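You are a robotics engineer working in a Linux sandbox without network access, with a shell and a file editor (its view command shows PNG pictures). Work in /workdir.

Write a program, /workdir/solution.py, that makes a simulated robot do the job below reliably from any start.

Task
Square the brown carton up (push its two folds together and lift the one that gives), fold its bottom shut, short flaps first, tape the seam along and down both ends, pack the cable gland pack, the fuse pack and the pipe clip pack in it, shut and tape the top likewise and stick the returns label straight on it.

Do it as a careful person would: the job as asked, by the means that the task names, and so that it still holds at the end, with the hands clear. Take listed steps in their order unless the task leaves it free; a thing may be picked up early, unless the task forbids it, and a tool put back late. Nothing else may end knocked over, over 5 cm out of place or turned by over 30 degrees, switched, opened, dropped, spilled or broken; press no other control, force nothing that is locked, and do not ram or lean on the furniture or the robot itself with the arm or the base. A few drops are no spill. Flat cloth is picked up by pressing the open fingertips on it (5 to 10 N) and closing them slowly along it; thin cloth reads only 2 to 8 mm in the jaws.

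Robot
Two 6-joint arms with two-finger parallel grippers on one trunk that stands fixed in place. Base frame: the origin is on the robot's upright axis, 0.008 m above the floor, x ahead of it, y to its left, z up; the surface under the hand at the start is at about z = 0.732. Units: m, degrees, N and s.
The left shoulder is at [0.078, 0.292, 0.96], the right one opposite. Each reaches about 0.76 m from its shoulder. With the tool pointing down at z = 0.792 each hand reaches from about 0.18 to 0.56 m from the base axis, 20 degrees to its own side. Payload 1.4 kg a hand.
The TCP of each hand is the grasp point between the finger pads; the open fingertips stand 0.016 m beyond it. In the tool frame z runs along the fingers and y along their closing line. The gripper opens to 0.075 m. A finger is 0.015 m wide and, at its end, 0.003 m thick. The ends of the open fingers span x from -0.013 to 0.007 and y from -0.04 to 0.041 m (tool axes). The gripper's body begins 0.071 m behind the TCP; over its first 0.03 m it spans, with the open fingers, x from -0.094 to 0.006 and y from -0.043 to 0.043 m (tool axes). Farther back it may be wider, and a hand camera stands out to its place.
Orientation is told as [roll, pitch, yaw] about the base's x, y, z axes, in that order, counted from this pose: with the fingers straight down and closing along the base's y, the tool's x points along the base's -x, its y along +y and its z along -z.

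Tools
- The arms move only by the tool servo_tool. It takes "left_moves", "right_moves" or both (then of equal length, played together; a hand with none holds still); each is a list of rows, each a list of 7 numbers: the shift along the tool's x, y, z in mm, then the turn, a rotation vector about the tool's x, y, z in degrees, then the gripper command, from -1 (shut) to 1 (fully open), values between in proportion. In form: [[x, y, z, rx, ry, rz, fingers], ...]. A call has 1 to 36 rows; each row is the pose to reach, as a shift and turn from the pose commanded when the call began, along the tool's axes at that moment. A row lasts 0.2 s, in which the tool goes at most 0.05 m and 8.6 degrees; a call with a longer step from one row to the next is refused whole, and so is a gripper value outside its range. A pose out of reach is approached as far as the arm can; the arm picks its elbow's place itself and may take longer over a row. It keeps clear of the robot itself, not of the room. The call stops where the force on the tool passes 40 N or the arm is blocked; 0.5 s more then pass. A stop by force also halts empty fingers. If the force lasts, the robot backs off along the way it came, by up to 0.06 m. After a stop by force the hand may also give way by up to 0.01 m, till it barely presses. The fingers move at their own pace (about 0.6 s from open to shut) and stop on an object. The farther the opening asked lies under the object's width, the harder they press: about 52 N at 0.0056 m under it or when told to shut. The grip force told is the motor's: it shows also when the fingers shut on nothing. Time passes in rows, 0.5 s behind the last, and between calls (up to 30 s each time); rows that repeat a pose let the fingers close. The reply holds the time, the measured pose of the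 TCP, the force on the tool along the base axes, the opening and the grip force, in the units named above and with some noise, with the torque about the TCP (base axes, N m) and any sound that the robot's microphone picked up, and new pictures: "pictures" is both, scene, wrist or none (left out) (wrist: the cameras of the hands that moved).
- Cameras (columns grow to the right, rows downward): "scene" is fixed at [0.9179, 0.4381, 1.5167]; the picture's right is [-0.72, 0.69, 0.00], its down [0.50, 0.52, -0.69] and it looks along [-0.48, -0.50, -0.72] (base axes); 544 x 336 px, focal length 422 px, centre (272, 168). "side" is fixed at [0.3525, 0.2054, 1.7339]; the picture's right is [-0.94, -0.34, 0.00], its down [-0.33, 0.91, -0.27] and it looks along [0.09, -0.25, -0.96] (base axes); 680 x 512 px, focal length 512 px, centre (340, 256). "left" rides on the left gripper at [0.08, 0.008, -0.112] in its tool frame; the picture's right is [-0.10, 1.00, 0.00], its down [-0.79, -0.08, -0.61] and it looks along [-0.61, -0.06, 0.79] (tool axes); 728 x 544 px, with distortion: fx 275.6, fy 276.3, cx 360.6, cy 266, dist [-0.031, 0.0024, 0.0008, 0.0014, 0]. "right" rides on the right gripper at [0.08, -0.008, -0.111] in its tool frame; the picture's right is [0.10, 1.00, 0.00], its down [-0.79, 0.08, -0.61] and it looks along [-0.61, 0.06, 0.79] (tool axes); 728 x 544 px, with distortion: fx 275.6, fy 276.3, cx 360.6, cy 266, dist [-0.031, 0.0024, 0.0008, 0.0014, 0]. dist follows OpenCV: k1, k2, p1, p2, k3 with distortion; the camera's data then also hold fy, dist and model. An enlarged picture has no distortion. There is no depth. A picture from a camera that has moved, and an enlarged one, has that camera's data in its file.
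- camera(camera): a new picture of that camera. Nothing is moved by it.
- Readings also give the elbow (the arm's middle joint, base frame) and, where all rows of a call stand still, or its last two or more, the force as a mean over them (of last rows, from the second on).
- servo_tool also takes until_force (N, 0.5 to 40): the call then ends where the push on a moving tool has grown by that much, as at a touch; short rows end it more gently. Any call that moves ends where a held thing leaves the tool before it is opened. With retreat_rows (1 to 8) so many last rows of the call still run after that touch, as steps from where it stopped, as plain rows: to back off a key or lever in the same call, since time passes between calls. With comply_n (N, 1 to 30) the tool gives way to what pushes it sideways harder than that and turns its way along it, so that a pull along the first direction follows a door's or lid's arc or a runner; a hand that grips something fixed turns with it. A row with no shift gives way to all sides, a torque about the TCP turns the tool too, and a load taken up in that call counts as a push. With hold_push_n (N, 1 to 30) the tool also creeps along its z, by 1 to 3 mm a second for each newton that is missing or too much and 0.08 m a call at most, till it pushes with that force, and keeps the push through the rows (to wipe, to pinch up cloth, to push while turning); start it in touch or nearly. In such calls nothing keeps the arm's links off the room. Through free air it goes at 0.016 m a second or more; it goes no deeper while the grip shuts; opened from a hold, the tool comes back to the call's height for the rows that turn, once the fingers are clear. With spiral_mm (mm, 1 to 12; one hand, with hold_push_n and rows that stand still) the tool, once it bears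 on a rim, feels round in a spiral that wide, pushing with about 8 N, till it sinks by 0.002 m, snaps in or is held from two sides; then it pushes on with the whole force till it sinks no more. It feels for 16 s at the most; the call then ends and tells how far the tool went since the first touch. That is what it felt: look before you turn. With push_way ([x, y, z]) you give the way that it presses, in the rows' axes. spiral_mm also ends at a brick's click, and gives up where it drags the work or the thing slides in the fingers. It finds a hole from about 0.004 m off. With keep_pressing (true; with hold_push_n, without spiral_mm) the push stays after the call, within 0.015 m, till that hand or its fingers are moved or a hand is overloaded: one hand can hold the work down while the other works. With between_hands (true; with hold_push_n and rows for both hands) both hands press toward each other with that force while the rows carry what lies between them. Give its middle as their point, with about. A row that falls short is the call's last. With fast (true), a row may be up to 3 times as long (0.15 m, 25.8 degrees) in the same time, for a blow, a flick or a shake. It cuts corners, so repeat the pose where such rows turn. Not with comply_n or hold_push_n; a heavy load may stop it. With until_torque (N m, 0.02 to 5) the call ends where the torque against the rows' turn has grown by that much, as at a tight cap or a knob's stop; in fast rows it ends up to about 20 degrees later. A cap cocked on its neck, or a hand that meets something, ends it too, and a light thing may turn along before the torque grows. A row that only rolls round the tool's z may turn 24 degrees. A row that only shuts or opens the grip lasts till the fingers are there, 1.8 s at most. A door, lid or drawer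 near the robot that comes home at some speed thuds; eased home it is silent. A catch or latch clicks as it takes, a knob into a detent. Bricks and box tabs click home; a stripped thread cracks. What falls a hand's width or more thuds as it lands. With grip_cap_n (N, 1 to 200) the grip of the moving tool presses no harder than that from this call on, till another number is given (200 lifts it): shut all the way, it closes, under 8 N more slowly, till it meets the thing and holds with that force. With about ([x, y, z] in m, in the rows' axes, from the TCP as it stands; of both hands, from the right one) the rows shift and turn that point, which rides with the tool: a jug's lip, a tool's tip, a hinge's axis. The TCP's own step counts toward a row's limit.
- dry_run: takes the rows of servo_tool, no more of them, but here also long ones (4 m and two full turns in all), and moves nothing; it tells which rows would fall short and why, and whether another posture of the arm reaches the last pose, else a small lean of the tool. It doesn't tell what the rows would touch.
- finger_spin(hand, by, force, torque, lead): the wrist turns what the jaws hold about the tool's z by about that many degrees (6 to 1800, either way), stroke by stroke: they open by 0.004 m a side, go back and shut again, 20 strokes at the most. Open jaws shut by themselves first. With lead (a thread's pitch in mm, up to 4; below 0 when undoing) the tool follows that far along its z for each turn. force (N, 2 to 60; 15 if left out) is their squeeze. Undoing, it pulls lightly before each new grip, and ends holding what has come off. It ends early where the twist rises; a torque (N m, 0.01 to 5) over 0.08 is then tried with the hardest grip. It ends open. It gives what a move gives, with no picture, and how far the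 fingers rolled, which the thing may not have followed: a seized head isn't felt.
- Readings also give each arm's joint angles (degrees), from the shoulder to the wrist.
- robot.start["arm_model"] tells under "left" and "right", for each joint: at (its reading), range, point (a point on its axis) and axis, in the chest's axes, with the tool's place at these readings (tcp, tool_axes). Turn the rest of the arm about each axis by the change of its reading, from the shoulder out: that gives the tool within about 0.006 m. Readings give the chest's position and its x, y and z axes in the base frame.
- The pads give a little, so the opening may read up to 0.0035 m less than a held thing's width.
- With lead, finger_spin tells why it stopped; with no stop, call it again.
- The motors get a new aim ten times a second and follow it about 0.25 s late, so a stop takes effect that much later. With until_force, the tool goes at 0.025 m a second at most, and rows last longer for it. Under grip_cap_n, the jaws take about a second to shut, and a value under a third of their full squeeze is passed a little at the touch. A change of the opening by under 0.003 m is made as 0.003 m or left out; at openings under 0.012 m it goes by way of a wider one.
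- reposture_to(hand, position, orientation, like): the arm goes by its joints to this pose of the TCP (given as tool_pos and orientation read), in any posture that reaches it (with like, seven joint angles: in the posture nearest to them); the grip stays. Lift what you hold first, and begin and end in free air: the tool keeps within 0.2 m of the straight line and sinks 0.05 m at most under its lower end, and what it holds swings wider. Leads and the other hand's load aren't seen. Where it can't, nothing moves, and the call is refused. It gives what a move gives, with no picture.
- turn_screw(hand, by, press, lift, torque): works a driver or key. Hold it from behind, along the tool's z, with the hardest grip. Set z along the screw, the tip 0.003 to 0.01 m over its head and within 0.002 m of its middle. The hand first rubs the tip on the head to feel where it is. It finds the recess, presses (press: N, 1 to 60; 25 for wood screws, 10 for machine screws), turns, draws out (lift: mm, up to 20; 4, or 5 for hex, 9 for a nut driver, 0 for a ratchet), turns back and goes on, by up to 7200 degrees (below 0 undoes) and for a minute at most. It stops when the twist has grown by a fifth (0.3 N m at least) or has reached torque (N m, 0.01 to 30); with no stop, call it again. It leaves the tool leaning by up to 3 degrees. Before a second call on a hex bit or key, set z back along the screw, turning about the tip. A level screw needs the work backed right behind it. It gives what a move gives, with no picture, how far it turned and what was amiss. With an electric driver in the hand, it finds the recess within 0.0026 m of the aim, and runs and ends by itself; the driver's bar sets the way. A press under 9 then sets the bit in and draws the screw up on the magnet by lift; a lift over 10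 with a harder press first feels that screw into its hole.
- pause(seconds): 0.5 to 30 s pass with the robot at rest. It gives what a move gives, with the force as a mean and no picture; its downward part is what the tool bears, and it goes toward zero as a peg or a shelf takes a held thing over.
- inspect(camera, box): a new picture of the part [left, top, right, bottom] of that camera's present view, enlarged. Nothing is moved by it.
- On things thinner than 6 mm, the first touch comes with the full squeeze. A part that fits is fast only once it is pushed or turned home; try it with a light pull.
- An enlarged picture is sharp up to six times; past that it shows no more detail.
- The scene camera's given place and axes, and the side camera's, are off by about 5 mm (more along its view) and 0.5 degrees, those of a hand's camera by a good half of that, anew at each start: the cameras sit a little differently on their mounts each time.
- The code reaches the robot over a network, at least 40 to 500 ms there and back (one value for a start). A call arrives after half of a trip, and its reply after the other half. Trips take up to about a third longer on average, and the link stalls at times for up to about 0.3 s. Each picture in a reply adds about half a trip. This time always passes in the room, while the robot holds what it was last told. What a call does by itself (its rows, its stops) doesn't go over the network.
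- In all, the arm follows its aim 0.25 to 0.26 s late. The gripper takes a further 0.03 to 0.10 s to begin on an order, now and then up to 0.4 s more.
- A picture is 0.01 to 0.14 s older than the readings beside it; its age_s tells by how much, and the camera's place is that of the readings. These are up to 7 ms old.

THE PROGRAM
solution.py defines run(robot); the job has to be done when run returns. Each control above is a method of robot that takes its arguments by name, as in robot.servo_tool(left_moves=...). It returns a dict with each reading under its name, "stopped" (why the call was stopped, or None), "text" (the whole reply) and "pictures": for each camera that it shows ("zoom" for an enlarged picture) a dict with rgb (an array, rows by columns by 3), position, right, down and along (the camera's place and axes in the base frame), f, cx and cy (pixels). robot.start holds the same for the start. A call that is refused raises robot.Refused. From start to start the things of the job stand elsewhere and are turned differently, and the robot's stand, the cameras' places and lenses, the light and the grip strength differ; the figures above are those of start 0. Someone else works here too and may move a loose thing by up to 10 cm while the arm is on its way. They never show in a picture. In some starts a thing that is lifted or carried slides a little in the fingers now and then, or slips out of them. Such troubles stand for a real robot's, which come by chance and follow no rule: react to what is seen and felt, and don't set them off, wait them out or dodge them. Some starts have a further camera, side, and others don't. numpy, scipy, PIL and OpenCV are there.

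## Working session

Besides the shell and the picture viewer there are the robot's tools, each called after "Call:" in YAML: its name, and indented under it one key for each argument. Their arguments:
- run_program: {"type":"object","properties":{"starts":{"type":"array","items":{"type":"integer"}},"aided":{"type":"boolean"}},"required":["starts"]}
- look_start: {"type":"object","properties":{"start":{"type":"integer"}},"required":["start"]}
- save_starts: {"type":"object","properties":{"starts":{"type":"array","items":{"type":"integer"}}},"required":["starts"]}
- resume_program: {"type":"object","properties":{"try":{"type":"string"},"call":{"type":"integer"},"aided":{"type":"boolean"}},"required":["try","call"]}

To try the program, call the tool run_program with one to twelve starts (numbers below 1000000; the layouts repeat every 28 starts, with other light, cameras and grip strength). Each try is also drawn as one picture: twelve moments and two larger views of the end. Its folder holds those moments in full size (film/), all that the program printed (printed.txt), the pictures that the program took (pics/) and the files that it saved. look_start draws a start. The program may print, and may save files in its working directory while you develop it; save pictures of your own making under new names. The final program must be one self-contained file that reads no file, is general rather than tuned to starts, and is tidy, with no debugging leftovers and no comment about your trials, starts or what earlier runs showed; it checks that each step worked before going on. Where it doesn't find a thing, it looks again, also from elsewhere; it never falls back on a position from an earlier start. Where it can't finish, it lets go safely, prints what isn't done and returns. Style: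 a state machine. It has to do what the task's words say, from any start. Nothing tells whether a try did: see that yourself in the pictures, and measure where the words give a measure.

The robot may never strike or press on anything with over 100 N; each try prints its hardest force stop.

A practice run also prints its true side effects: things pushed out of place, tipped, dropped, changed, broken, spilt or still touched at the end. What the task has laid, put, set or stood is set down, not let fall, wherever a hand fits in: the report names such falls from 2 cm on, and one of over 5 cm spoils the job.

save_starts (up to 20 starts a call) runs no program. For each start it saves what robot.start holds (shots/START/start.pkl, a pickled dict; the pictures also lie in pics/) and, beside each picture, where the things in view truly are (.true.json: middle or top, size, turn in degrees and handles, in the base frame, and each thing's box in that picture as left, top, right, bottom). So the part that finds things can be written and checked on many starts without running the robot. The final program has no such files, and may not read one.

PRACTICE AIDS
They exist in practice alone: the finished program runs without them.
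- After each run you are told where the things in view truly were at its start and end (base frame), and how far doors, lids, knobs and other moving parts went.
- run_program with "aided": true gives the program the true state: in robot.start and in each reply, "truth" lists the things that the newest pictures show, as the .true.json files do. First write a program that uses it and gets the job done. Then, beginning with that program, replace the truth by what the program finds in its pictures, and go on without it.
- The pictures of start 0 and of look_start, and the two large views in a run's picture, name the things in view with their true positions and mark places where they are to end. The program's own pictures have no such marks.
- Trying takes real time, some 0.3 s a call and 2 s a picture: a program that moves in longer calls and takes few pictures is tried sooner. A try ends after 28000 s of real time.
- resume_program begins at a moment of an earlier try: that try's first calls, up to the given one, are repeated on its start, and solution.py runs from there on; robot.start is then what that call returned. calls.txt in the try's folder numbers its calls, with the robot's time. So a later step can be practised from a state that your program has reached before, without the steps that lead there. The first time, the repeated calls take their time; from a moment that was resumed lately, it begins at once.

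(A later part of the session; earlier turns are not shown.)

View /workdir/v/m.png

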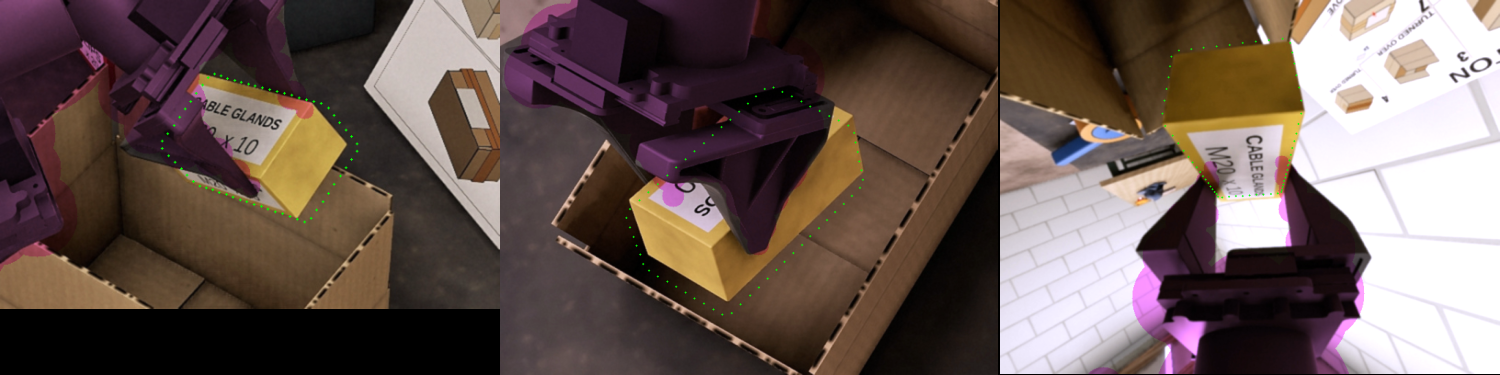

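```bash
cd /workdir && cat step1.py job1.py
```

```text
# ---------------------------------------------------------------- taking things up and putting them down

Holds = namedtuple('Holds', 'taken held cost')


def backed(poses, by=0.06):
    return poses @ pose(-by * Z)


def way_out(arm, by=0.06):
    """A pose back along the fingers, or more upward where the arm's limits are in the way."""
    poses = np.array([shifted(arm.goal, by * unit(up * Z - arm.goal[:3, 2])) for up in (0, 0.5, 1, 2, 4)])
    return poses[np.minimum(leeway(arm.sign, poses), 2).argmax()]


def pack_holds(pack, tilts=range(-60, 61, 10), along=0.0):
    """Ways to take a pack across its width. Taken with the jaws askew, it rights itself between them."""
    ways = [(yaw, tilt, roll) for yaw in (0, 180) for tilt in tilts for roll in (-20, -10, 0, 10, 20)]
    tip = max(0.006, pack.size[2] - 0.024) * Z
    held = np.array([at(tip + along * cos(yaw) * X, rot(Z, yaw) @ rot(Y, tilt) @ DOWN)[0] for yaw, tilt, _ in ways])
    taken = np.array([shifted(turned(T, tip, X, roll), max(0, 0.04 * sin(abs(roll)) + 0.003 - tip[2]) * Z)
                      for T, (_, _, roll) in zip(held, ways)])
    return Holds(taken, held, np.array([(tilt / 50) ** 2 + (roll / 400 / pack.size[2]) ** 2 for _, tilt, roll in ways]))


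def plan_carry(arm, thing, holds, spots, around, cost=0.0):
    """How to take a thing and where of the spots to put it: the tool in its frame, taking and holding, and the spot."""
    gap = thing.load.gap
    taking = rate_holds(arm, thing.T @ holds.taken, around, gap, holds.cost)
    good = np.flatnonzero(taking < taking.min() + 2.5)
    putting = rate_holds(arm, (spots[:, None] @ holds.held[good]).reshape(-1, 4, 4), around, gap,
                         np.add.outer(cost + np.zeros(len(spots)), taking[good]).ravel())
    spot, k = divmod(putting.argmin(), len(good))
    return holds.taken[good[k]], holds.held[good[k]], spots[spot]


def plan_aside(arm, room, pack, work, claimed, around):
    """A plan to put a pack clear of the claimed points, where it is easy to take for packing."""
    spots = places(np.arange(0.2, 0.62, 0.02), np.arange(0.0, 0.66, 0.02), range(-75, 76, 15), room.z)
    outline = grid((-0.05, -0.04), (0.05, 0.04), 0.02, 0.01).reshape(-1, 3)
    free = np.minimum(spacing(spots, outline, around[1:] + [Balls(np.insert(claimed, 3, 0.01, 1))]), room.inset(spots[:, :3, 3]) - 0.05)
    good = (free > 0.008) & (app(inv(room.edge), spots[:, :3, 3])[:, 1] < 0.6)
    cost = rate_holds(arm, spots[good] @ pack_holds(pack, [-40]).held[0], room.around(pack) + [Block(work, (0.23, 0.16, 0.36))], OPEN,
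                      2 * np.exp(-free[good] / 0.02))
    best = np.argsort(cost)[:min(120, np.isfinite(cost).sum())]
    spots = np.concatenate([spots[good][best] @ pose(R=rot(Z, turn)) for turn in (0, 180)])
    return plan_carry(arm, pack, pack_holds(pack), spots, around, np.tile(cost[best], 2))


# ---------------------------------------------------------------- squaring the carton and standing it up

LYING = pose((-0.02, 0, 0.079), rot(X, 90))


def at_folds(corner, roll=0.0, foot=0.035, off=0.0, slants=(0, 0)):
    """The two tools at the folds of the opening carton, in the frame of the flat one. The carton is opened by
    `corner` and rolled about its lowest hinge, which lies at `foot`. While it is flat the trailing fingers stand
    on the table, which puts the leading ones at the height of the folds."""
    hinge = np.array([foot, 0, BOARD])
    folds = hinge + LENGTH * (sin(roll) * Z - cos(roll) * X), hinge + WIDTH * (cos(corner - roll) * X + sin(corner - roll) * Z)
    across, notched = unit(folds[1] - folds[0]), ramp(corner, 20, 70)
    left = rot(Z, slants[0] / 3) @ rot(X, slants[0]) @ rot(Y, -np.interp(corner, [30, 70, 140], [20, 35, 48]))
    right = rot(X, slants[1]) @ rot(Y, np.interp(corner, [0, 70, 140], [25, 50, 58]))
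    return (at(folds[0] - (0.003 + off) * across, left @ aim(-Z, x=-Y), TIP + [0.005, -0.003, 0])[0],
            at(folds[1] + (0.002 - 0.006 * notched + off) * across, right @ aim(-Z, x=-Y), TIP + [0.005, 0.0105 * (1 - notched), 0])[0])


def overfolded(corner):
    """The roll that keeps the folds level while the carton is folded past square, and where its foot is then."""
    return corner, 0.6 * max(0, corner - 70), np.interp(corner, [70, 140], [0.035, 0.06])


def stand_path(carton, work):
    """The carton on its way to stand at the work place, with its seam level. Hanging by its flap it droops, so
    it is turned a little past upright."""
    B, path = carton.B, []
    turn = wrap(heading(work[:, 0]) - heading(B[:, 0]))
    roll = heading((B[:3, :3].T @ rot(Z, -turn) @ work[:3, 1])[1:])
    for t, past, lift in ((0, 0, 0), (0.25, 0, 0.015), (0.5, 0, 0.025), (0.8, 0, 0.025), (1, 6, 0.02), (1, 3.5, 0)):
        R = rot(Z, turn * t) @ B[:3, :3] @ rot(X, roll * t - past)
        foot = min(R[2] @ (0, y, z) for y in (-0.079, 0.079) for z in carton.ends())
        path.append(pose((*blend(B, work, t)[:2, 3], work[2, 3] + lift - foot), R))


def plan_stand(arm, path, corner, around):
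    """The tool holds the upper long flap along the path. It comes at it a little from above."""
    ways, slants = [], np.arange(-60, 1, 10)
    for slant in slants:
        poses = path @ flap_frame(pose(), 1, 0, corner) @ pose((0, 0.075 * cos(corner), 0.057), rot(X, slant) @ aim(-Z, x=Y))
        poses[0] = turned(poses[0], poses[0, :3, 3], path[0, :3, 0], -12)
        ways.append([shifted(poses[0], 0.05 * path[0, :3, 2]), *poses, backed(poses[-1], 0.07)])
    return Options(arm, ways, [around] * len(ways[0]), 0.05, (slants / 50) ** 2).best()


def plan_place(room):
    """Where the carton is best stood to be worked on."""
    spots = places(np.arange(0.38, 0.55, 0.005), np.arange(-0.2, -0.02, 0.005), (-43, -46, -49), room.z)
    off = (spots[:, :2, 3] - [0.435, -0.09]) / [0.03, 0.04]
    cost = dot(off, off) + ((heading(spots[:, :, 0].T) + 46) / 4) ** 2
    outline = rim(0.228, 0.158, 0.03)
    for thing, wanted in ((room.leaflet, 0.06), (room.label, 0.08)):
        cost += np.exp((wanted - spacing(spots, outline, [thing.block()])) / 0.02)
    cost += np.exp((0.115 - room.inset(spots[:, :3, 3])) / 0.015)
    return spots[cost.argmin()]


def rate_squaring(arms, spots, around):
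    """For each place of the flat carton, the cost of squaring it there and the slants of the two tools."""
    slants = np.arange(0, 31, 10)
    stages = np.array([[at_folds(*stage, slants=(slant, slant)) for stage in
                        ((2, 0, 0.035, 0.012), (70,), overfolded(135), (85, 0, 0.09, 0.03))] for slant in slants])
    costs = np.array([Options(arm, (spots[:, None, None] @ stages[:, :, k]).reshape(-1, 4, 4, 4), [around[1:]] * 4, 0.015,
                              np.tile((slants / 22) ** 2, len(spots)), 5000, False).rating.reshape(len(spots), -1)
                      for k, arm in enumerate(arms)])
    return costs.min(2).sum(0), slants[costs.argmin(2)].T


def plan_layout(arms, room, work):
    """The path along which the flat carton is slid to where it can be squared and stood up (one pose if it lies
    there), and the points of the table that all this claims."""
    F, around = room.flat.T, room.around(*room.packs)
    things = [thing.block() for thing in (room.leaflet, room.label, room.gun)]
    outline, overhang = rim(0.374, 0.253, 0.01), [Block(room.label.T, (0.076, 0.114, 1))]
    claim = np.vstack([outline, rim(0.5, 0.08, 0.01)])
    spots = places(work[0, 3] + np.arange(-0.08, 0.07, 0.02), np.arange(-0.24, 0.05, 0.02), range(-110, -59, 10), room.z)
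    free = np.minimum(spacing(spots, outline, things), spacing(spots, outline, overhang))
    spots = np.array([F, *spots[(free > 0.02) & (room.inset(spots[:, :3, 3]) > 0.12)]])
    cost = rate_squaring(arms, spots, around)[0] + [2 * (T != F).any() + np.dot(apart(T, F), [5, 0.02]) for T in spots]
    cost += 1.5 * sum(spacing(spots, claim, [pack.block()]) < 0.015 for pack in room.packs)
    least, best = min(0.012, spacing(F, outline, things) - 0.002), (np.inf,)
    for k in np.argsort(cost):
        if cost[k] >= best[0]:
            break
        stand = stand_path(Carton(spots[k] @ LYING), work)
        slides = [np.array([shifted(blend(F, spots[k], t), -swerve * np.sqrt(4 * t * (1 - t)) * room.edge[:3, 0])
                            for t in np.linspace(0, 1, 7 if k else 1)]) for swerve in (0, 0.03, 0.06)]
        slides = [path for path in slides if spacing(path, outline, things).min() > least]
        with suppress(Setback):
            total = (cost[k] + plan_stand(arms[0], stand, 90, around).cost
                     + np.exp((0.012 - spacing(stand, cuboid((0.25, 0.158, 0.253)), around[1:])) / 0.008).sum())
            if slides and total < best[0]:
                points = [app(T, outline) for T in slides[0]] + [app(spots[k], claim), app(work, grid((-0.2, -0.12), (0.2, 0.12), 0.04, 0.01))]
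                best = total, slides[0], np.vstack([p.reshape(-1, 3) for p in points])
    if len(best) == 1:
        raise Setback('there is no room to square the carton')
    return best[1:]


def plan_slide(arms, path, points, obstacles):
    R, off = gripping(-Z, 61)
    options = [Options(arm, at([app(T, point) for T in path] + [app(path[0], point + 0.03 * Z)], R),
                       [obstacles] * (len(path) + 1), 0, 2 * off) for arm, point in zip(arms, points)]
    return [plan._replace(poses=plan.poses[:-1]) for plan in (together(*options) if len(arms) == 2 else [options[0].best()])]


def plan_lift(arms, carton, there, pivot, high, around):
    """Two fingertips on the end walls are an axle by which the carton is lifted. Returns the axle's path and their plans."""
    ends = [pose(app(T, pivot), rot(Z, heading(T[:, 0]))) for T in (carton.B, there)]
    path = [ends[0]] * 2 + [shifted(T, (high - T[2, 3]) * Z) for T in ends] + [ends[1]] * 2
    top, options = np.concatenate(carton.pieces())[:, 2].max() - ends[0][2, 3] + 0.015, []
    for arm in arms:
        R, off = gripping(arm.sign * (ends[0] + ends[1])[:3, 0], 68)
        points = [app(T, -arm.sign * (0.115 + gap) * X) for T, gap in zip(path, (0.025, 0, 0, 0, 0, 0.025))]
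        options.append(Options(arm, at(points, R), [around + [Block(T, (0.228, 0.32, 0.3), (top - 0.15) * Z)] for T in path], 0, 2 * off))
    return path, together(*options)


def in_reach(arm, room, pack):
    holds = pack_holds(pack)
    with suppress(Setback):
        return rate_holds(arm, pack.T @ holds.taken, room.around(pack), OPEN, holds.cost).min() < 5


def rate_holds(arm, poses, around, gap, cost):
    return Options(arm, np.stack([backed(poses), poses], 1), [around] * 2, gap, cost).rating


def plan_draw(room, pack, obstacles):
    """A straight path that brings a pack nearer to the left arm."""
    home = np.array([0.35, 0.3, room.z]) - pack.T[:3, 3]
    paths = np.array([[shifted(pack.T, t * rot(Z, turn) @ unit(home)) for t in np.linspace(0, length, 6)]
                      for turn in range(-60, 61, 10) for length in (0.06, 0.1, 0.14, 0.18)])
    ends = paths[:, -1, :3, 3]
    free = np.minimum(spacing(paths[:, 1:], rim(*pack.size[:2], 0.01), obstacles).min(1), room.inset(ends) - 0.05)
    return paths[(np.linalg.norm(ends - pack.T[:3, 3] - home, axis=1) + 0.1 * np.exp(-free / 0.01)).argmin()]


class Squaring(Looking):
    """From the flat carton to the tube that stands bottom up."""

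    def arrange(self):
        """Makes room: puts packs aside and slides the flat carton to where both hands can get at its folds."""
        room, body = self.room, self.body
        self.work = plan_place(room)
        for _ in range(4):
            self.sight(room.flat)
            path, claimed = plan_layout(body.arms, room, self.work)
            for pack in room.packs:
                if pack.block().distance(claimed).min() < 0.01:
                    self.put_aside(pack, claimed)
            if len(path) == 1:
                return self.square
            across = 0.1 * path[3, 1, :3]
            self.slide(body.arms, path, [0.01 * Z + across, 0.011 * Z - across], room.around())
            room.flat.T = path[-1]
        raise Setback('the flat carton does not slide into place')

    def square(self):
        """Pushes the folds together, lifts the right one, and folds the carton well past square, since it springs back."""
        body, room = self.body, self.room
        slants = rate_squaring(body.arms, room.flat.T[None], room.around(*room.packs))[1][0]

        def ways(stage, force, down=(0, 0), raised=0.0):
            A, B = (room.flat.T @ T for T in at_folds(*stage, slants=slants))
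            push = force * unit(app(B, TIP) - app(A, TIP))
            return (Way(A, push * [1, 1, 0] - down[0] * Z, 0),
                    Way(shifted(B, raised * Z), -push - down[1] * Z, 0.015 if stage[0] < 40 else 0.025))

        def squeeze(*steps, speed=0.06):
            for step in steps:
                body.move(*ways(*step), speed=speed)
            return np.linalg.norm(app(self.left.T, TIP) - app(self.right.T, TIP))

        def let_go():
            body.move(*(backed(arm.goal, 0.05) for arm in body.arms), speed=0.1)

        flat, beside = (2,), (2, 0, 0.035, 0.009)
        self.bring({arm: Way(shifted(way.T, 0.04 * Z), gap=way.gap) for arm, way in zip(body.arms, ways(beside, 0))})
        if not self.sight(room.flat):
            return self.arrange
        span = squeeze((beside, 0), (beside, 0, (4, 3)), (flat, 8, (4, 3)), (flat, 12, (5, 4)), speed=0.05)
        squeeze((flat, 14, (5, -1), 0.02), (flat, 21, (6, -1), 0.03), speed=0.04)
        if squeeze(((18,), 20, (5, 0)), ((26,), 16, (4, 0)), ((34,), 13, (4, 0))) > span - 0.018:
            squeeze(((18,), 13, (4, 0)), (flat, 10), (beside, 0))
            let_go()
            raise Setback('the carton has not opened')
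        squeeze(((45,), 9, (4, 0)), ((57,), 6, (4, 0)), ((70,), 5, (3, 0)))
        squeeze(*((overfolded(corner), 5, (-0.5, -0.5)) for corner in (90, 110, 125, 140)), speed=0.08)
        body.wait(8)
        squeeze(((120, 22, 0.08), 3), ((97, 0, 0.09), 1.5), ((88, 0, 0.09), 0.5), ((80, 0, 0.09, 0.012), 0))
        let_go()
        self.carton = Carton(room.flat.T @ LYING)
        self.locate()
        return self.stand

    def stand(self):
        """Takes the lying carton by its upper flap and stands it on its other end."""
        if self.carton.B[2, 2] > 0.5:
            return self.take_pack if self.carton.lower == SHUT else self.turn_gun
        self.lift_by_flap()
        return self.stand

    def lift_by_flap(self):
        body, arm, carton = self.body, self.left, self.carton
        path = stand_path(carton, self.work)
        poses, balls, _ = plan_stand(arm, path, carton.corner, self.room.around())
        self.stand_by(self.right, [Balls(balls.reshape(-1, 4))] + [block for B in path for block in carton.at(B).blocks()])
        body.travel(arm, poses[0], self.obstacles(), 0.05)
        if self.moved():
            return
        body.go(arm, [poses[1], Way(shifted(poses[1], 0.005 * Z), gap=0.018)], speed=0.1)
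        if body.grip(arm, 0, 40) < 0.001:
            raise Setback('the flap was missed')
        arm.carry(1.0, app(inv(poses[2]), path[1, :3, 3]))
        standing = shifted(self.work, -carton.ends()[0] * Z)
        carton.others = [standing, carton.B]
        body.go(arm, list(poses[2:-2]), speed=0.12)
        body.settle(arm)
        body.go(arm, poses[-2], speed=0.04)
        carton.B = standing
        arm.carry()
        body.go(arm, [poses[-2], Way(poses[-2], gap=0.012)], rest=3)
        body.grip(arm, 0.05)
        body.go(arm, poses[-1], speed=0.1)
        self.locate()

    def lift_by_walls(self, pivot, height, there):
        """Both hands lift the carton between two fingertips, under which it is free to swing, and set it down in a new pose."""
        body, carton = self.body, self.carton
        path, plans = plan_lift(body.arms, carton, there, pivot, self.room.z + height, self.room.around())

        def lead(k, squeeze, lift=0.0, speed=0.06):
            body.move(*(Way(plan.poses[k], arm.sign * squeeze * path[k][:3, 0] + lift * Z) for arm, plan in zip(body.arms, plans)), speed=speed)
            if max(np.linalg.norm(arm.error()) for arm in body.arms) > 0.016:
                body.move(*(shifted(arm.goal, -0.03 * arm.sign * path[k][:3, 0]) for arm in body.arms), speed=speed)
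                body.clear(*body.arms)
                raise Setback('the carton has slipped from between the hands')

        self.bring({arm: Way(plan.poses[0], gap=0) for arm, plan in zip(body.arms, plans)})
        if self.moved():
            return
        body.settle(*body.arms)
        for squeeze in (0, 3, 7):
            lead(1, squeeze)
        carton.others = [there, pose((*there[:2, 3], carton.B[2, 3]), carton.B[:3, :3])]
        for k in (2, 3, 4):
            lead(k, 7, 0.5, 0.04)
        carton.B = there
        for k, squeeze in ((4, 3), (4, 0), (5, 0)):
            lead(k, squeeze)
        for arm in body.arms:
            self.rest(arm, self.obstacles())
        self.locate()

    def centre(self, loose=()):
        """Finds the standing carton, and brings it back to the work place if it has strayed."""
        for _ in range(3):
            B = self.locate(loose)
            if np.linalg.norm((B - self.work)[:2, 3] - [0.01, 0]) < 0.04 and -7 < heading(B[:, 0]) - heading(self.work[:, 0]) < 10:
                break
            if self.carton.lower == OPENED and max(self.carton.upper) < 30:
                self.lift_by_flap()
            else:
                height = -self.carton.ends()[0]
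                self.lift_by_walls(0.02 * Z, height + 0.023, shifted(self.work, height * Z))
        return self.carton.B
```

```bash
cd /workdir && cat step3.py job3.py
```

```text
# ---------------------------------------------------------------- the tape gun

ON_WALL, ON_TOP = 0.1255, 0.064                             # the roller's axis in the carton's frame
LEG, SEAM = (0, 0.02, 0.038), np.linspace(0.1, -0.1, 11)     # where it presses the tape on
RUBS = ((0, 0.002, 4.5), (0, 0.003, 5.5), (3, 0.002, 5.5), (-6, 0.002, 5.5), (9, 0, 7), (-12, 0, 7), (6, 0.005, 8))


def gun_hold(tilt, facing):
    return pose([-0.085, -0.02, 0.02], aim(sin(tilt) * X - cos(tilt) * Z, y=-facing * Y))


WORKING_HOLD = gun_hold(20, 1)


def moving_holds():
    ways = [(tilt, roll) for tilt in range(-20, 51, 10) for roll in (-16, -8, 0, 8, 16)]
    held = np.array([gun_hold(tilt, -1) for tilt, _ in ways])
    return Holds(np.array([turned(T, T[:3, 3], X, roll) for T, (_, roll) in zip(held, ways)]), held,
                 np.array([((tilt - 15) / 40) ** 2 + (roll / 10) ** 2 for tilt, roll in ways]))


def gun_at(B, x, z, pitch):
    """The gun with its roller at a place in the plane of the seam and its handle leading to the left."""
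    return B @ at(x * X + z * Z, aim(-Y, x=cos(45 - pitch) * X - sin(45 - pitch) * Z), ROLLER)[0]


def plan_park(arm, room, work):
    """A plan to lay the gun beside the carton, turned so that the arm can take it in the working hold."""
    spots = places(np.arange(0.26, 0.62, 0.02), np.arange(-0.68, -0.3, 0.02), range(10, 91, 10), room.z)
    around = room.around(room.gun) + [Block(work, (0.3, 0.2, 0.5))]
    outline = np.vstack([disc(0.055, (0, 0.009, 0.02)), ROLLER, HANDLE])
    inset = np.array([room.inset(app(T, [(0, 0, 0), ROLLER, (-0.1, -0.02, 0)])).min() for T in spots])
    cost = (np.exp((0.03 - spacing(spots, outline, around[1:])) / 0.02) + np.exp((0.03 - inset) / 0.015)
            + np.exp((-0.55 - app(inv(room.edge), spots[:, :3, 3])[:, 1]) / 0.02))
    cost = rate_holds(arm, spots @ WORKING_HOLD, around, GUN.gap, cost + np.exp((20 - leeway(arm.sign, spots @ WORKING_HOLD)) / 8))
    best = np.argsort(cost)[:150]
    return plan_carry(arm, room.gun, moving_holds(), spots[best], around, cost[best])


def gun_balls(arm, gun, B, stations):
    """The balls of the arm with the gun at some stations of its run, and those of the arm alone."""
    poses = np.array([gun_at(B, *station) @ WORKING_HOLD for station in stations])
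    balls = gun.burden(copy(arm), WORKING_HOLD).balls(ik(arm.sign, poses)[0], GUN.width)
    first, bare = 2 * len(FINGER_BALLS) + len(HAND_BALLS), balls.copy()
    bare[:, first:first + len(GUN.balls)] = bare[:, :1]
    return np.reshape([balls, bare], (2, -1, 4))


def plan_steady(arms, gun, B, around):
    """A left fingertip holds the carton down while the roller presses on its left end. The nearer to the middle, the
    less the carton turns, but the robot also keeps the arms apart as they are commanded. Returns the pose and the force."""
    R, off = gripping(-Z, 51)
    spots = np.array([(x, y, 0.0525) for x in (-0.09, -0.07, -0.05, -0.03) for y in (0.03, 0.045, 0.06)])
    poses, cost = at(app(B, spots), R).reshape(-1, 4, 4), np.add.outer(2 * off, 25 * spots[:, 1] - 15 * spots[:, 0]).ravel()
    other = gun_balls(arms[1], gun, B, [(-0.133, 0.042, 5), (-ON_WALL, 0, 5)])
    for force, margin in ((17, 0.018), (13, 0.014), (11, 0.004)):
        with suppress(Setback):
            options = Options(arms[0], np.stack([poses, arms[0].pressing(poses, -force * Z)], 1),
                              [around + carton_blocks(B, SHUT), []], 0, cost, 1000)
            return options.best(other + [[[0, 0, 0, 0.004]], [[0, 0, 0, margin]]]).poses[0], force
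    raise Setback('there is no room to hold the carton')


def plan_cut(arm, gun, B, around, other):
    """The gun is drawn on from the end of its run, to wherever there is room."""
    ways = [(y, z, pitch) for y in (-1, -0.5, 0) for z in (0, 0.5) for pitch in (5, -10, -25)]
    poses = [[shifted(gun_at(B, -ON_WALL, 0, pitch), 0.135 * B[:3, :3] @ unit([-1, y, z])) @ gun.held] for y, z, pitch in ways]
    return Options(arm, poses, [around], arm.gap, np.array([z - y / 2 for y, z, _ in ways])).best(other.balls(other.q)[None])


def plan_return(arm, gun, home, around):
    steps = places((-0.015, 0, 0.015), (-0.015, 0, 0.015), (-10, 0, 10), 0)
    spots = home @ pose(gun.middle) @ steps @ pose(-gun.middle)
    cost = [np.dot(apart(T, pose()), [60, 0.08]) for T in steps] + np.exp((0.04 - spacing(spots, GUN.balls[:, :3], around[1:])) / 0.01)
    return plan_carry(arm, gun, moving_holds(), spots, around, cost)


class Taping(Folding):
    """Taping the seam of whichever end is up."""

    def turn_gun(self):
        """The wrist cannot take the gun in the working hold as it lies, so it is first laid down turned."""
        gun = self.room.gun
        self.park = self.fetch(self.right, gun, lambda: plan_park(self.right, self.room, self.work))
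        self.home = gun.T if self.home is None else self.home
        self.put(self.right, gun, self.park)
        return self.fold_short_flaps

    def take_gun(self):
        self.centre((1, 3))
        self.fetch(self.right, self.room.gun, lambda: (WORKING_HOLD, WORKING_HOLD, None))
        return self.cover

    def cover(self):
        """The left hand shuts both long flaps and stays on them."""
        body, arm, gun, B = self.body, self.left, self.room.gun, self.locate((1, 3))
        R = plan_cover(arm, B, self.room.around(), gun_balls(self.right, gun, B, [(SEAM[2], ON_TOP, -35)])[:1]).poses[0, :3, :3]
        body.travel(arm, shifted(covering(B, R, 45).T, 0.05 * Z), self.obstacles(), OPEN)
        if self.moved():
            return self.cover
        body.go(arm, covering(B, R, 40), speed=0.08)
        body.settle(arm, tries=1)
        force = 0
        for angle in (52, 60, 68, 76, 84, 90):
            body.go(arm, covering(B, R, angle, force + 2.5), speed=0.06, rest=1)
            force = min(20, arm.resistance(-Z))
        body.go(arm, covering(B, R, 90, 25), speed=0.06, rest=1)
        if not -0.035 < arm.error()[2] < 0.004:
            raise Setback('the long flaps do not shut')
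        self.carton.upper = SHUT
        self.glimpse()
        return self.start_tape

    def roll(self, stations, pitch, force=0.0, toward=None):
        """Leads the roller through stations (x, z) of the carton's frame, pressing toward a direction of that frame.
        If the left hand is on the carton it pushes against that. Returns whether tape was heard to come off the roll."""
        B, (left, right), heard = self.carton.B, self.body.arms, ''
        normals = [] if toward is None else [B[:3, :3] @ toward]
        push = force * sum(normals, 0 * Z)
        brace = Way(left.goal, [*(-0.6 * push[:2]), left.force[2]]) if left.force.any() else None
        for x, z in stations:
            right.correct(normals)
            self.body.move(brace, Way(gun_at(B, x, z, pitch) @ self.room.gun.held, push), speed=0.03)
            heard += self.body.heard
            if right.gap < 0.01:
                raise Setback('the tape gun has slipped from the hand')
            if np.linalg.norm(right.error()) > 0.025:
                raise Setback('the roller is off the seam')
        return 'rip' in heard

    def stick(self, stations, pitch, toward):
        """Rolls the tape on. Where none comes off the roll, the gun is swung a little to either side and pressed harder."""
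        gun, missed, ahead = self.room.gun, 0, unit(np.subtract(stations[1], stations[0]))

        def swing(station, angle):
            eased = self.roll([station], pitch, 0, toward)
            gun.held = gun.held @ pose(R=rot(Y, angle))
            gun.burden(self.right, gun.held)
            return self.roll([station], pitch, 0, toward) or eased

        for station in stations:
            for angle, lead, force in RUBS:
                if angle and swing(station, angle) or self.roll([station + lead * ahead], pitch, force, toward):
                    missed = 0
                    break
            else:
                missed += 1
            if missed > 1:
                raise Setback('the tape does not stick')

    def start_tape(self):
        """Tapes up the right end and as far along the seam as the left hand leaves room."""
        self.body.travel(self.right, gun_at(self.carton.B, 0.16, 0, -35) @ self.room.gun.held, self.obstacles())
        self.feel(self.right, self.room.gun)
        self.roll([(0.14, 0), (0.134, 0)], -35)
        self.stick([(ON_WALL, z) for z in LEG], -35, -X)
        self.roll([(ON_WALL, 0.043)], -35, 3, -X)
        self.roll([(ON_WALL, 0.05)], -35, 1.5, -X)
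        self.roll([(0.128, 0.06), (0.127, 0.069), (0.118, 0.072), (0.102, 0.069)], -35)
        self.stick([(x, ON_TOP) for x in SEAM[:3]], -35, -Z)
        self.withdraw(self.left)
        return self.finish_tape

    def finish_tape(self):
        """Tapes the rest of the seam and down the left end, and draws the gun away until the tape parts."""
        body, (left, right), gun, B = self.body, self.body.arms, self.room.gun, self.locate()
        self.stick([(x, ON_TOP) for x in SEAM[3:]], -18, -Z)
        self.roll([(-0.103, ON_TOP)], -18, 3, -Z)
        self.roll([(-0.108, ON_TOP)], -18, 1.5, -Z)
        self.roll([(-0.114, 0.07)], -12)
        self.roll([(-0.126, 0.069)], -4)
        self.roll([(-0.133, 0.06), (-0.133, 0.042)], 5)
        steady, force = plan_steady(body.arms, gun, B, self.room.around())
        body.travel(left, backed(steady, 0.03), self.obstacles(), 0)
        body.go(left, [steady, Way(steady, -force / 2 * Z), Way(steady, -force * Z)], speed=0.04)
        self.stick([(-ON_WALL, z) for z in LEG[::-1]], 5, X)
        self.roll([(-ON_WALL, 0), (-0.15, 0)], 5)
        body.go(right, plan_cut(right, gun, B, self.obstacles(), left).poses[-1], speed=0.04)
        if 'snap' not in body.heard:
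            raise Setback('the tape has not parted')
        self.withdraw(left)
        return self.park_gun

    def park_gun(self):
        if self.room.gun.held is not None:
            self.put(self.right, self.room.gun, self.park)
        return self.return_gun if self.packed else self.turn_over

    def return_gun(self):
        gun = self.room.gun
        self.put(self.right, gun, self.fetch(self.right, gun, lambda: plan_return(self.right, gun, self.home, self.obstacles(gun))))
        return self.take_label
```

```bash
cd /workdir && cat step2.py job2.py step5.py job5.py; cat mk.py; cat dry.py
```

```text
# ---------------------------------------------------------------- folding the flaps

def short_gap(angle):
    return np.interp(angle, [60, 100], [0.05, 0])


def short_poses(B, side, R, angles):
    """A tool pushes a short flap in with the pad of its outer finger."""
    poses = at([app(flap_frame(B, side, a), [0.003, 0, 0.057]) + 0.008 * B[:3, 1] for a in angles], R)
    outer = np.sign(R[..., 1] @ flap_frame(B, side)[:3, 0])[..., None] * R[..., 1]
    poses[..., :3, 3] -= outer[..., None, :] * short_gap(angles)[:, None] / 2
    return poses


def plan_shorts(arms, B, around):
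    options, angles = [], (0, 60, 90, 115)
    obstacles = [around + carton_blocks(B, (None, 0, None, 0))] * (len(angles) + 1)
    for arm, side in zip(arms, (2, 0)):
        out = flap_frame(B, side)[:3, 0]
        R, off = leaning(-Z - 0.5 * out, 55)
        keep = (np.abs(R[:, :, 1] @ out) > 0.65) & (R[:, :, 2] @ out < 0.2)
        poses = short_poses(B, side, R[keep], angles)
        options.append(Options(arm, np.concatenate([backed(poses[:, :1], 0.04), poses], 1), obstacles, short_gap((0, *angles)),
                               (2 * off + 3 * (R[:, :, 0] @ out) ** 2)[keep]))
    return together(*options)


Stride = namedtuple('Stride', 'angle gap inward up')
STRIDES = [Stride(15, 0.065, 0.022, 0.10), Stride(15, 0.065, 0.022, 0.03), Stride(15, 0.065, 0.02, 0),
           Stride(35, 0.035, 0.011, 0), Stride(60, 0.01, 0.007, 0.002)]


def astride(carton, pitch, stride):
    """The jaws lie on both sides of the far long flap's end, the inner fingertip on the short flap."""
    B, lean = carton.B, max(0, carton.upper[1] - 5)
    H = flap_frame(B, 1, max(stride.angle, lean))
    R = aim(cos(pitch) * B[:3, 0] - sin(pitch) * H[:3, 2], x=-H[:3, 2] - B[:3, 0])
    inner = app(B, [-0.078, 0.075 - stride.inward - stride.up * sin(lean), 0.048 + stride.up * cos(lean)])
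    return at(inner + stride.gap / 2 * H[:3, 0], R, TIP + 0.007 * X)[0]


def plan_far_flap(arms, carton, around):
    """The left hand folds the far long flap, and both hands keep a short flap down under it."""
    def scene(short, far=0):
        return around + carton_blocks(B, (short, max(far, carton.upper[1]), short, carton.upper[3]))

    B, (R, off) = carton.B, leaning(-Z, 65)
    poses = [[astride(carton, pitch, stride) for stride in STRIDES] for pitch in (14, 18, 22, 26)]
    return together(Options(arms[0], poses, [around] * 5, [stride.gap for stride in STRIDES], 0.3 * np.arange(4)),
                    Options(arms[1], at([app(B, [0.065, -0.02, 0.049 + up]) for up in (0.1, 0.04, 0, 0, 0)], R),
                            [scene(70), scene(70), scene(92), scene(92, 30), scene(92, 55)], 0, 2 * off))


def on_long_flap(B, side, angle, off=0.002):
    return app(flap_frame(B, side, angle), [off, 0.045 if side == 1 else -0.005, 0.06])


def plan_push(arm, carton, side, around, other):
    """A fingertip shuts a long flap."""
    B, angles = carton.B, np.linspace(carton.upper[side], 90, 3)[[0, 0, 1, 2]]
    R, off = leaning(-flap_frame(B, side, angles[2] - 10)[:3, 0], 55)
    points = [on_long_flap(B, side, *place) for place in zip(angles, (0.03, 0.002, 0.002, 0.002))]
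    scenes = [around + carton_blocks(B, np.where(np.arange(4) == side, angle, carton.upper)) for angle in angles]
    return Options(arm, at(points, R), scenes, 0, 2 * off).best(other.balls(other.q)[None])


def plan_cover(arm, B, around, other):
    ways = [(pitch, yaw) for pitch in range(50, 63, 2) for yaw in (-10, 0, 10)]
    poses = []
    for pitch, yaw in ways:
        R = rot(Z, yaw) @ aim(cos(pitch) * B[:3, 0] - sin(pitch) * Z, x=-B[:3, 0] - Z)
        poses.append([shifted(covering(B, R, 45).T, 0.05 * Z), covering(B, R, 90).T])
    return Options(arm, poses, [around + carton_blocks(B, SHUT)] * 2, 0.044,
                   np.array([(yaw / 30) ** 2 + ((pitch - 62) / 10) ** 2 for pitch, yaw in ways])).best(other)


def covering(B, R, angle, force=0.0):
    """Two fingertips, one on each long flap."""
    _, y, z = app(flap_frame(pose(), 1, angle), [0.002, 0, 0.055])
    return Way(at(app(B, [-0.085, 0, z]), R, TIP + 0.007 * X)[0], -force * Z, min(OPEN, 2 * y / abs(R[:, 1] @ B[:3, 1])))


def plan_free(arm, B, around, other):
    """A fingertip presses the left short flap down, since its edge has caught the far flap."""
    R, off = leaning(-Z, 50)
    return Options(arm, at([app(B, [-0.048, -0.025, z]) for z in (0.15, 0.047)], R),
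                   [around + carton_blocks(B, (88, 30, None, 0))] * 2, 0, off).best(other.balls(other.q)[None])


class Folding(Squaring):
    """Folding the flaps of whichever end is up."""

    def fold_short_flaps(self):
        """Both hands push them in at once, and past level, since they spring back."""
        body, B = self.body, self.centre((0, 2))
        plans = plan_shorts(body.arms, B, self.room.around())

        def ways(angle, force=0.0):
            return [Way(short_poses(B, side, plan.poses[0, :3, :3], [angle])[0], -force * flap_frame(B, side, angle)[:3, 0],
                        short_gap(angle)) for plan, side in zip(plans, (2, 0))]

        self.bring({arm: Way(plan.poses[0], gap=short_gap(0)) for arm, plan in zip(body.arms, plans)})
        if self.moved():
            return self.fold_short_flaps
        for angle in (-5, -3, 6, 15, 24, 33, 42, 52, 62, 72, 82, 92, 103, 114, 114):
            body.move(*ways(angle, np.interp(angle, [0, 20, 40, 60, 100], [0, 3.5, 4.5, 4.5, 2.5])), speed=0.08)
            for arm in body.arms:
                if np.linalg.norm(arm.error()) > 0.03:
                    raise Setback('a short flap does not follow')
                arm.correct()
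        body.wait(8)
        for angle in (90, 65):
            body.move(*ways(angle), speed=0.08)
        body.move(*(backed(arm.goal, 0.08) for arm in body.arms), speed=0.1)
        self.carton.upper = (68, 0, 68, 0)
        return self.fold_long_flaps

    def fold_long_flaps(self):
        """The far flap goes half way and keeps the short ones down while the near one is shut. Let go, they spring
        back only part of the way."""
        body, (left, right), B, around = self.body, self.body.arms, self.centre((1, 3)), self.room.around()
        fold, hold = plan_far_flap(body.arms, self.carton, around)
        self.bring({left: Way(fold.poses[0], gap=STRIDES[0].gap), right: Way(hold.poses[0], gap=0)})
        if self.moved():
            return self.fold_long_flaps
        for stride, mine, other in list(zip(STRIDES, fold.poses, hold.poses))[1:]:
            down = -3 * Z * (stride.up < 0.01)
            body.move(Way(mine, down, stride.gap), Way(other, down), speed=0.08)
        if body.grip(left, 0, 30) > 0.007:
            body.go(right, hold.poses[0], speed=0.1)
            hold = plan_free(right, B, around, left)
            body.travel(right, hold.poses[0], self.obstacles())
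            body.go(right, [hold.poses[1], Way(hold.poses[1], -7 * Z)], speed=0.06, rest=5)
            if left.gap > 0.007:
                raise Setback('the far long flap is caught')
        pinch = left.T
        body.move(Way(pinch, -5 * Z), hold.poses[0], speed=0.1)
        self.carton.upper = (90, 57, 90, max(0, self.carton.upper[3] - 5))
        left.carry(contact=app(inv(pinch) @ B, [-0.005, 0.06, 0.06]))
        force = self.shut_flap(right, 3, 0.75, lambda angle: turned(pinch, app(pinch, TIP + 0.012 * X), B[:3, 0], -20 * ramp(angle, 25, 60)))
        left.carry()
        body.move([Way(left.T, gap=0.008), Way(shifted(left.T, 0.008 * B[:3, 1] + 0.018 * Z), gap=0.05)],
                  Way(right.goal, -(force + 4) * Z), speed=0.06, rest=2)
        body.go(left, backed(left.goal, 0.07), speed=0.1)
        self.carton.upper = (90, 32, 90, 90)
        self.shut_flap(left, 1, 0.4, lambda angle: right.goal)
        body.wait(5)
        body.move(*([shifted(arm.T, on_long_flap(B, side, 52, off) - on_long_flap(B, side, 90)) for off in (0.005, 0.04)]
                    for arm, side in ((left, 1), (right, 3))), speed=0.06)
        self.carton.upper = (88, 52, 88, 52)
        return self.take_gun

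    def shut_flap(self, arm, side, share, beside):
        """A fingertip shuts a long flap with the force that this is found to take, which is returned. The other
        hand, which is on the carton, takes a share of that force and tells how the carton gives way. Under the force the
        flap trails behind what the arm reads."""
        body, carton, other, around = self.body, self.carton, self.body.other(arm), self.room.around()
        T = plan_push(arm, carton, side, around, other).poses[0]
        body.travel(arm, T, around + carton_blocks(carton.B, carton.upper), 0)
        self.glimpse()
        B, R, first = carton.B, T[:3, :3], carton.upper[side]
        force, down, before = 0, other.force, other.error()
        body.go(arm, at(on_long_flap(B, side, first, 0.008), R)[0], speed=0.06)
        body.settle(arm, tries=1)
        angle, outward = first - 2, 0
        for _ in range(24):
            angle = min(90, angle + np.interp(angle - first, [15, 40], [7, 12]))
            H, sway = flap_frame(B, side, angle), (other.error() - before) * [1, 1, 0]
            force += np.interp(angle - first, [22, 38], [2.3, 0.7])
            push = -force * flap_frame(B, side, angle - force * np.interp(angle, [40, 80], [0.9, 0.2]))[:3, 0]
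            body.move(**{arm.name: Way(at(on_long_flap(B, side, angle) + sway + outward * H[:3, 2], R)[0], push),
                         other.name: Way(beside(angle), down - share * push * [1, 1, 0])}, speed=0.06)
            force, (lag, _, slip) = arm.resistance(-H[:3, 0]), arm.error() @ H[:3, :3]
            if force > 18 or np.linalg.norm(arm.error()) > 0.025:
                break
            if angle == 90 and lag < 0.008:
                return force
            outward = np.clip(outward - 0.6 * (outward + slip), -0.008, 0.008)
            angle -= np.clip(np.degrees(lag / 0.06), 0, 6)
        raise Setback('a long flap is caught')


# ---------------------------------------------------------------- the label

LABEL_PLACE = pose((0, 0.034, 0.0525 - LABEL_HEIGHT), rot(Z, -90))


def plan_label(arm, room, carton):
    """How the tool pinches the label's free end."""
    ways = [(tilt, side, slant) for tilt in (25, 30, 35, 40) for side in (1, -1) for slant in range(-60, 61, 10)]
    holds = np.array([at([0, -0.044, LABEL_HEIGHT], aim(cos(tilt) * Y - sin(tilt) * Z, x=side * X) @ rot(Y, slant), TIP + 0.003 * X)
                      for tilt, side, slant in ways])
    plan = Options(arm, label_way(room, carton) @ holds, [room.around(room.label) + carton.blocks()] * 9, [0.02, 0.02] + [0] * 7,
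                   np.array([((tilt - 30) / 15) ** 2 + (slant / 40) ** 2 for tilt, _, slant in ways])).best()
    return inv(room.label.T) @ plan.poses[1]


def plan_press(arm, carton, around, other):
    """A fingertip above and on each third of the label."""
    R, off = leaning(-Z, 50)
    points = [(0, y, LABEL_HEIGHT + up) for y in (0.038, 0.005, -0.038) for up in (0.025, 0)]
    poses = at(app(carton.B @ LABEL_PLACE, points), R)
    best = Options(arm, poses[:, :4], [around] * 4, 0, off).best(other.balls(other.q)[None])
    return at(app(carton.B @ LABEL_PLACE, points), best.poses[0, :3, :3]).reshape(3, 2, 4, 4)


def label_way(room, carton):
    """The label's free end is lifted off the feeder, and laid down along an arc, since the rest of it droops."""
    taking = [room.label.T @ pose(d) for d in ((0, -0.035, 0), (0, 0, 0), (0, -0.03, 0.14))]
    laying = [carton.B @ LABEL_PLACE @ pose((0, 0.1 * (1 - cos(angle)), 0.1 * sin(angle) + up))
              for angle, up in ((45, 0.05), (45, 0), (35, 0), (25, 0), (15, 0), (7, 0))]
    return np.array(taking + laying)


class Labelling(Packing):
    """Sticking the label on the shut top."""

    def take_label(self):
        body, arm, room = self.body, self.left, self.room
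        self.rest(self.right, self.obstacles())
        self.locate()
        held = plan_label(arm, room, self.carton)
        body.travel(arm, label_way(room, self.carton)[0] @ held, self.obstacles(), 0.02)
        if not self.sight(room.label):
            return self.take_label
        poses = label_way(room, self.carton) @ held
        for T in poses[:2]:
            body.go(arm, T, speed=0.04)
            body.settle(arm)
        body.grip(arm, 0, 20)
        body.go(arm, poses[2], speed=0.04)
        self.glances(app(arm.T, TIP), 0.2)
        arm.carry(balls=[(*(d * poses[2, 2, :3] + 0.016 * Z), 0.035) for d in (-0.03, -0.07)])
        body.travel(arm, poses[3], self.obstacles())
        arm.carry()
        self.glimpse()
        poses = label_way(room, self.carton) @ held
        body.go(arm, poses[3], speed=0.06)
        body.settle(arm)
        body.go(arm, list(poses[4:]), speed=0.04)
        return self.press_label

    def press_label(self):
        """The right fingertip presses each third of the label on, and holds it while the left hand comes off the glue."""
        body, (left, right), B = self.body, self.body.arms, self.carton.B
        spots = plan_press(right, self.carton, self.room.around(), left)
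        body.travel(right, spots[0, 0], self.obstacles(), 0)
        for k, (above, on) in enumerate(spots):
            body.go(right, [above, on, Way(on, -7 * Z)], speed=0.04, rest=3)
            if k == 1:
                body.go(right, Way(on, -13 * Z))
                body.grip(left, 0.012)
                body.go(left, shifted(left.goal, -0.05 * B[:3, 0]), speed=0.025)
                self.withdraw(left)
            body.go(right, [on, above], speed=0.06)
        self.withdraw(right)
        self.locate()
"""mk.py [until=state,..] [try state[#k]] [as=state] [extra.py ..] | final"""
import sys,pickle,glob,re
def source():
    s=''.join(open(f).read() for f in ['core.py','plan.py','see.py','room.py']+sorted(glob.glob('step?.py'))+sorted(glob.glob('job?.py')))
    return s.replace('STEPS',re.findall(r'^class (\w+)',s.split('class Job(')[0],re.M)[-1])
def records(run):
    f=open('runs/'+run+'/log.pkl','rb')
    while True:
        try: yield pickle.load(f)
        except EOFError: return
if __name__=='__main__':
    A=sys.argv[1:]
    if A==['final']: open('solution.py','w').write(source()); sys.exit()
    kw=dict(a.split('=') for a in A if '=' in a); rest=[a for a in A if '=' not in a and not a.endswith('.py')]; res=None
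    if rest:
        ns=[int(l.split()[1]) for l in open('runs/%s/log.txt'%rest[0]) if l.startswith('= ') and l.split()[2]==rest[1].split('#')[0]]
        n=ns[int((rest[1]+'#0').split('#')[1])]; res={'n':n,'state':[b for k,m,b in records(rest[0]) if k=='state' and m==n and rest[1].split('#')[0].encode() in b][0],'as':kw.get('as')}; print('resume',rest[0],n)
    open('solution.py','w').write(source()+'\nRESUME=%r\nUNTIL=%r\n'%(res,kw.get('until','').split(','))+''.join(open(f).read() for f in ['dev.py']+[a for a in A if a.endswith('.py')]))
"""dry.py RUN state [as] | dry.py L[,L..]|all [dz] : run the job with perfect arms and eyes"""
import os; os.environ['OMP_NUM_THREADS']='1'
exec(open('ld.py').read())
OUT=[]
def play(s,rows,options):
    for a in rows[0]:
        a.T=a.told=a.goal; a.command=rows[-1][a][0]; a.q=ik(a.sign,a.T)[0]
        a.gap=max(a.order,getattr(a,'width',0))
        if a.order>0.011: a.width=0; a.gap=a.order
        l=leeway(a.sign,np.array([r[a][0] for r in rows])).min()
        if l<0.01: OUT.append('reach(%s %s %.0f)'%([f for f in traceback.extract_stack() if f.name not in ('play','move','go')][-1].name,a.name[0],l))
    s.heard='rip snap'; return True
Body.play=play; Body.wait=lambda s,t:None
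def grip(s,arm,gap,cap=200):
    f=sys._getframe(1).f_locals; arm.order=gap
    arm.width=(f['load'].width if 'load' in f else 0.004) if gap==0 else 0; arm.gap=max(gap,arm.width); return arm.gap
Body.grip=grip
Eyes.view=lambda *a,**k:None; Eyes.close_ups=lambda *a:[]; Looking.glances=lambda *a:[]
Carton.find=Thing.find=lambda *a,**k:True; Thing.find_hold=lambda s,*a:a[2]
if os.path.exists('drystub.py'): exec(open('drystub.py').read())
def go(job,name,until=()):
    OUT.clear(); st=getattr(job,name); t=time.time()
    try:
        while st and st.__name__ not in until: name=st.__name__; st=st()
        r='ok'
    except Setback as e: r='SETBACK %s %s'%(e,'>'.join(dict.fromkeys(f.name for f in traceback.extract_tb(e.__traceback__)[2:] if f.name[0] not in '<_')))
    return '%s %s %.0fs %s'%(name,r,time.time()-t,' '.join(dict.fromkeys(OUT)))
def fresh(L,dz=0):
    class R: start=pickle.load(open(glob.glob('shots/*/start.pkl')[0],'rb'))
    job=Job(R); job.room=room=upgrade(loads(open('lay.pkl','rb').read())[L]); dz=0.737+dz-room.z; room.z+=dz
    for t in [room.flat,room.gun,room.label,room.leaflet]+room.packs: t.T=shifted(t.T,dz*Z)
    for a in job.body.arms: a.goal=a.T=a.told=a.command=fk(a.sign,REST)[0]; a.q=REST
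    return job
def resumed(run,name):
    job=state(run,name.split('#')[0],int((name+'#0').split('#')[1]))['job']; upgrade(job.room); job.carton and job.carton.__dict__.setdefault('others',[])
    job.body.__dict__.setdefault('trail',[])
    for a in job.body.arms: a.width=a.gap*(a.order==0)
    return job
def one(a):
    try: return '%d %s'%(a[0],go(fresh(*a),'arrange'))
    except Exception: return '%d %s'%(a[0],str([(f.name,f.lineno) for f in traceback.extract_tb(sys.exc_info()[2])][-2:])+repr(sys.exc_info()[1]))
if __name__=='__main__' and len(sys.argv)>1:
    A=sys.argv[1:]
    if '_' in A[0]:
        print(go(resumed(*A[:2]),A[-1].split('#')[0]))
    else:
        import multiprocessing as mp
        with mp.Pool() as p: print('\n'.join(p.map(one,[(L,float((A+[0])[1])) for L in (sorted(loads(open('lay.pkl','rb').read())) if A[0]=='all' else map(int,A[0].split(',')))],1)))
```

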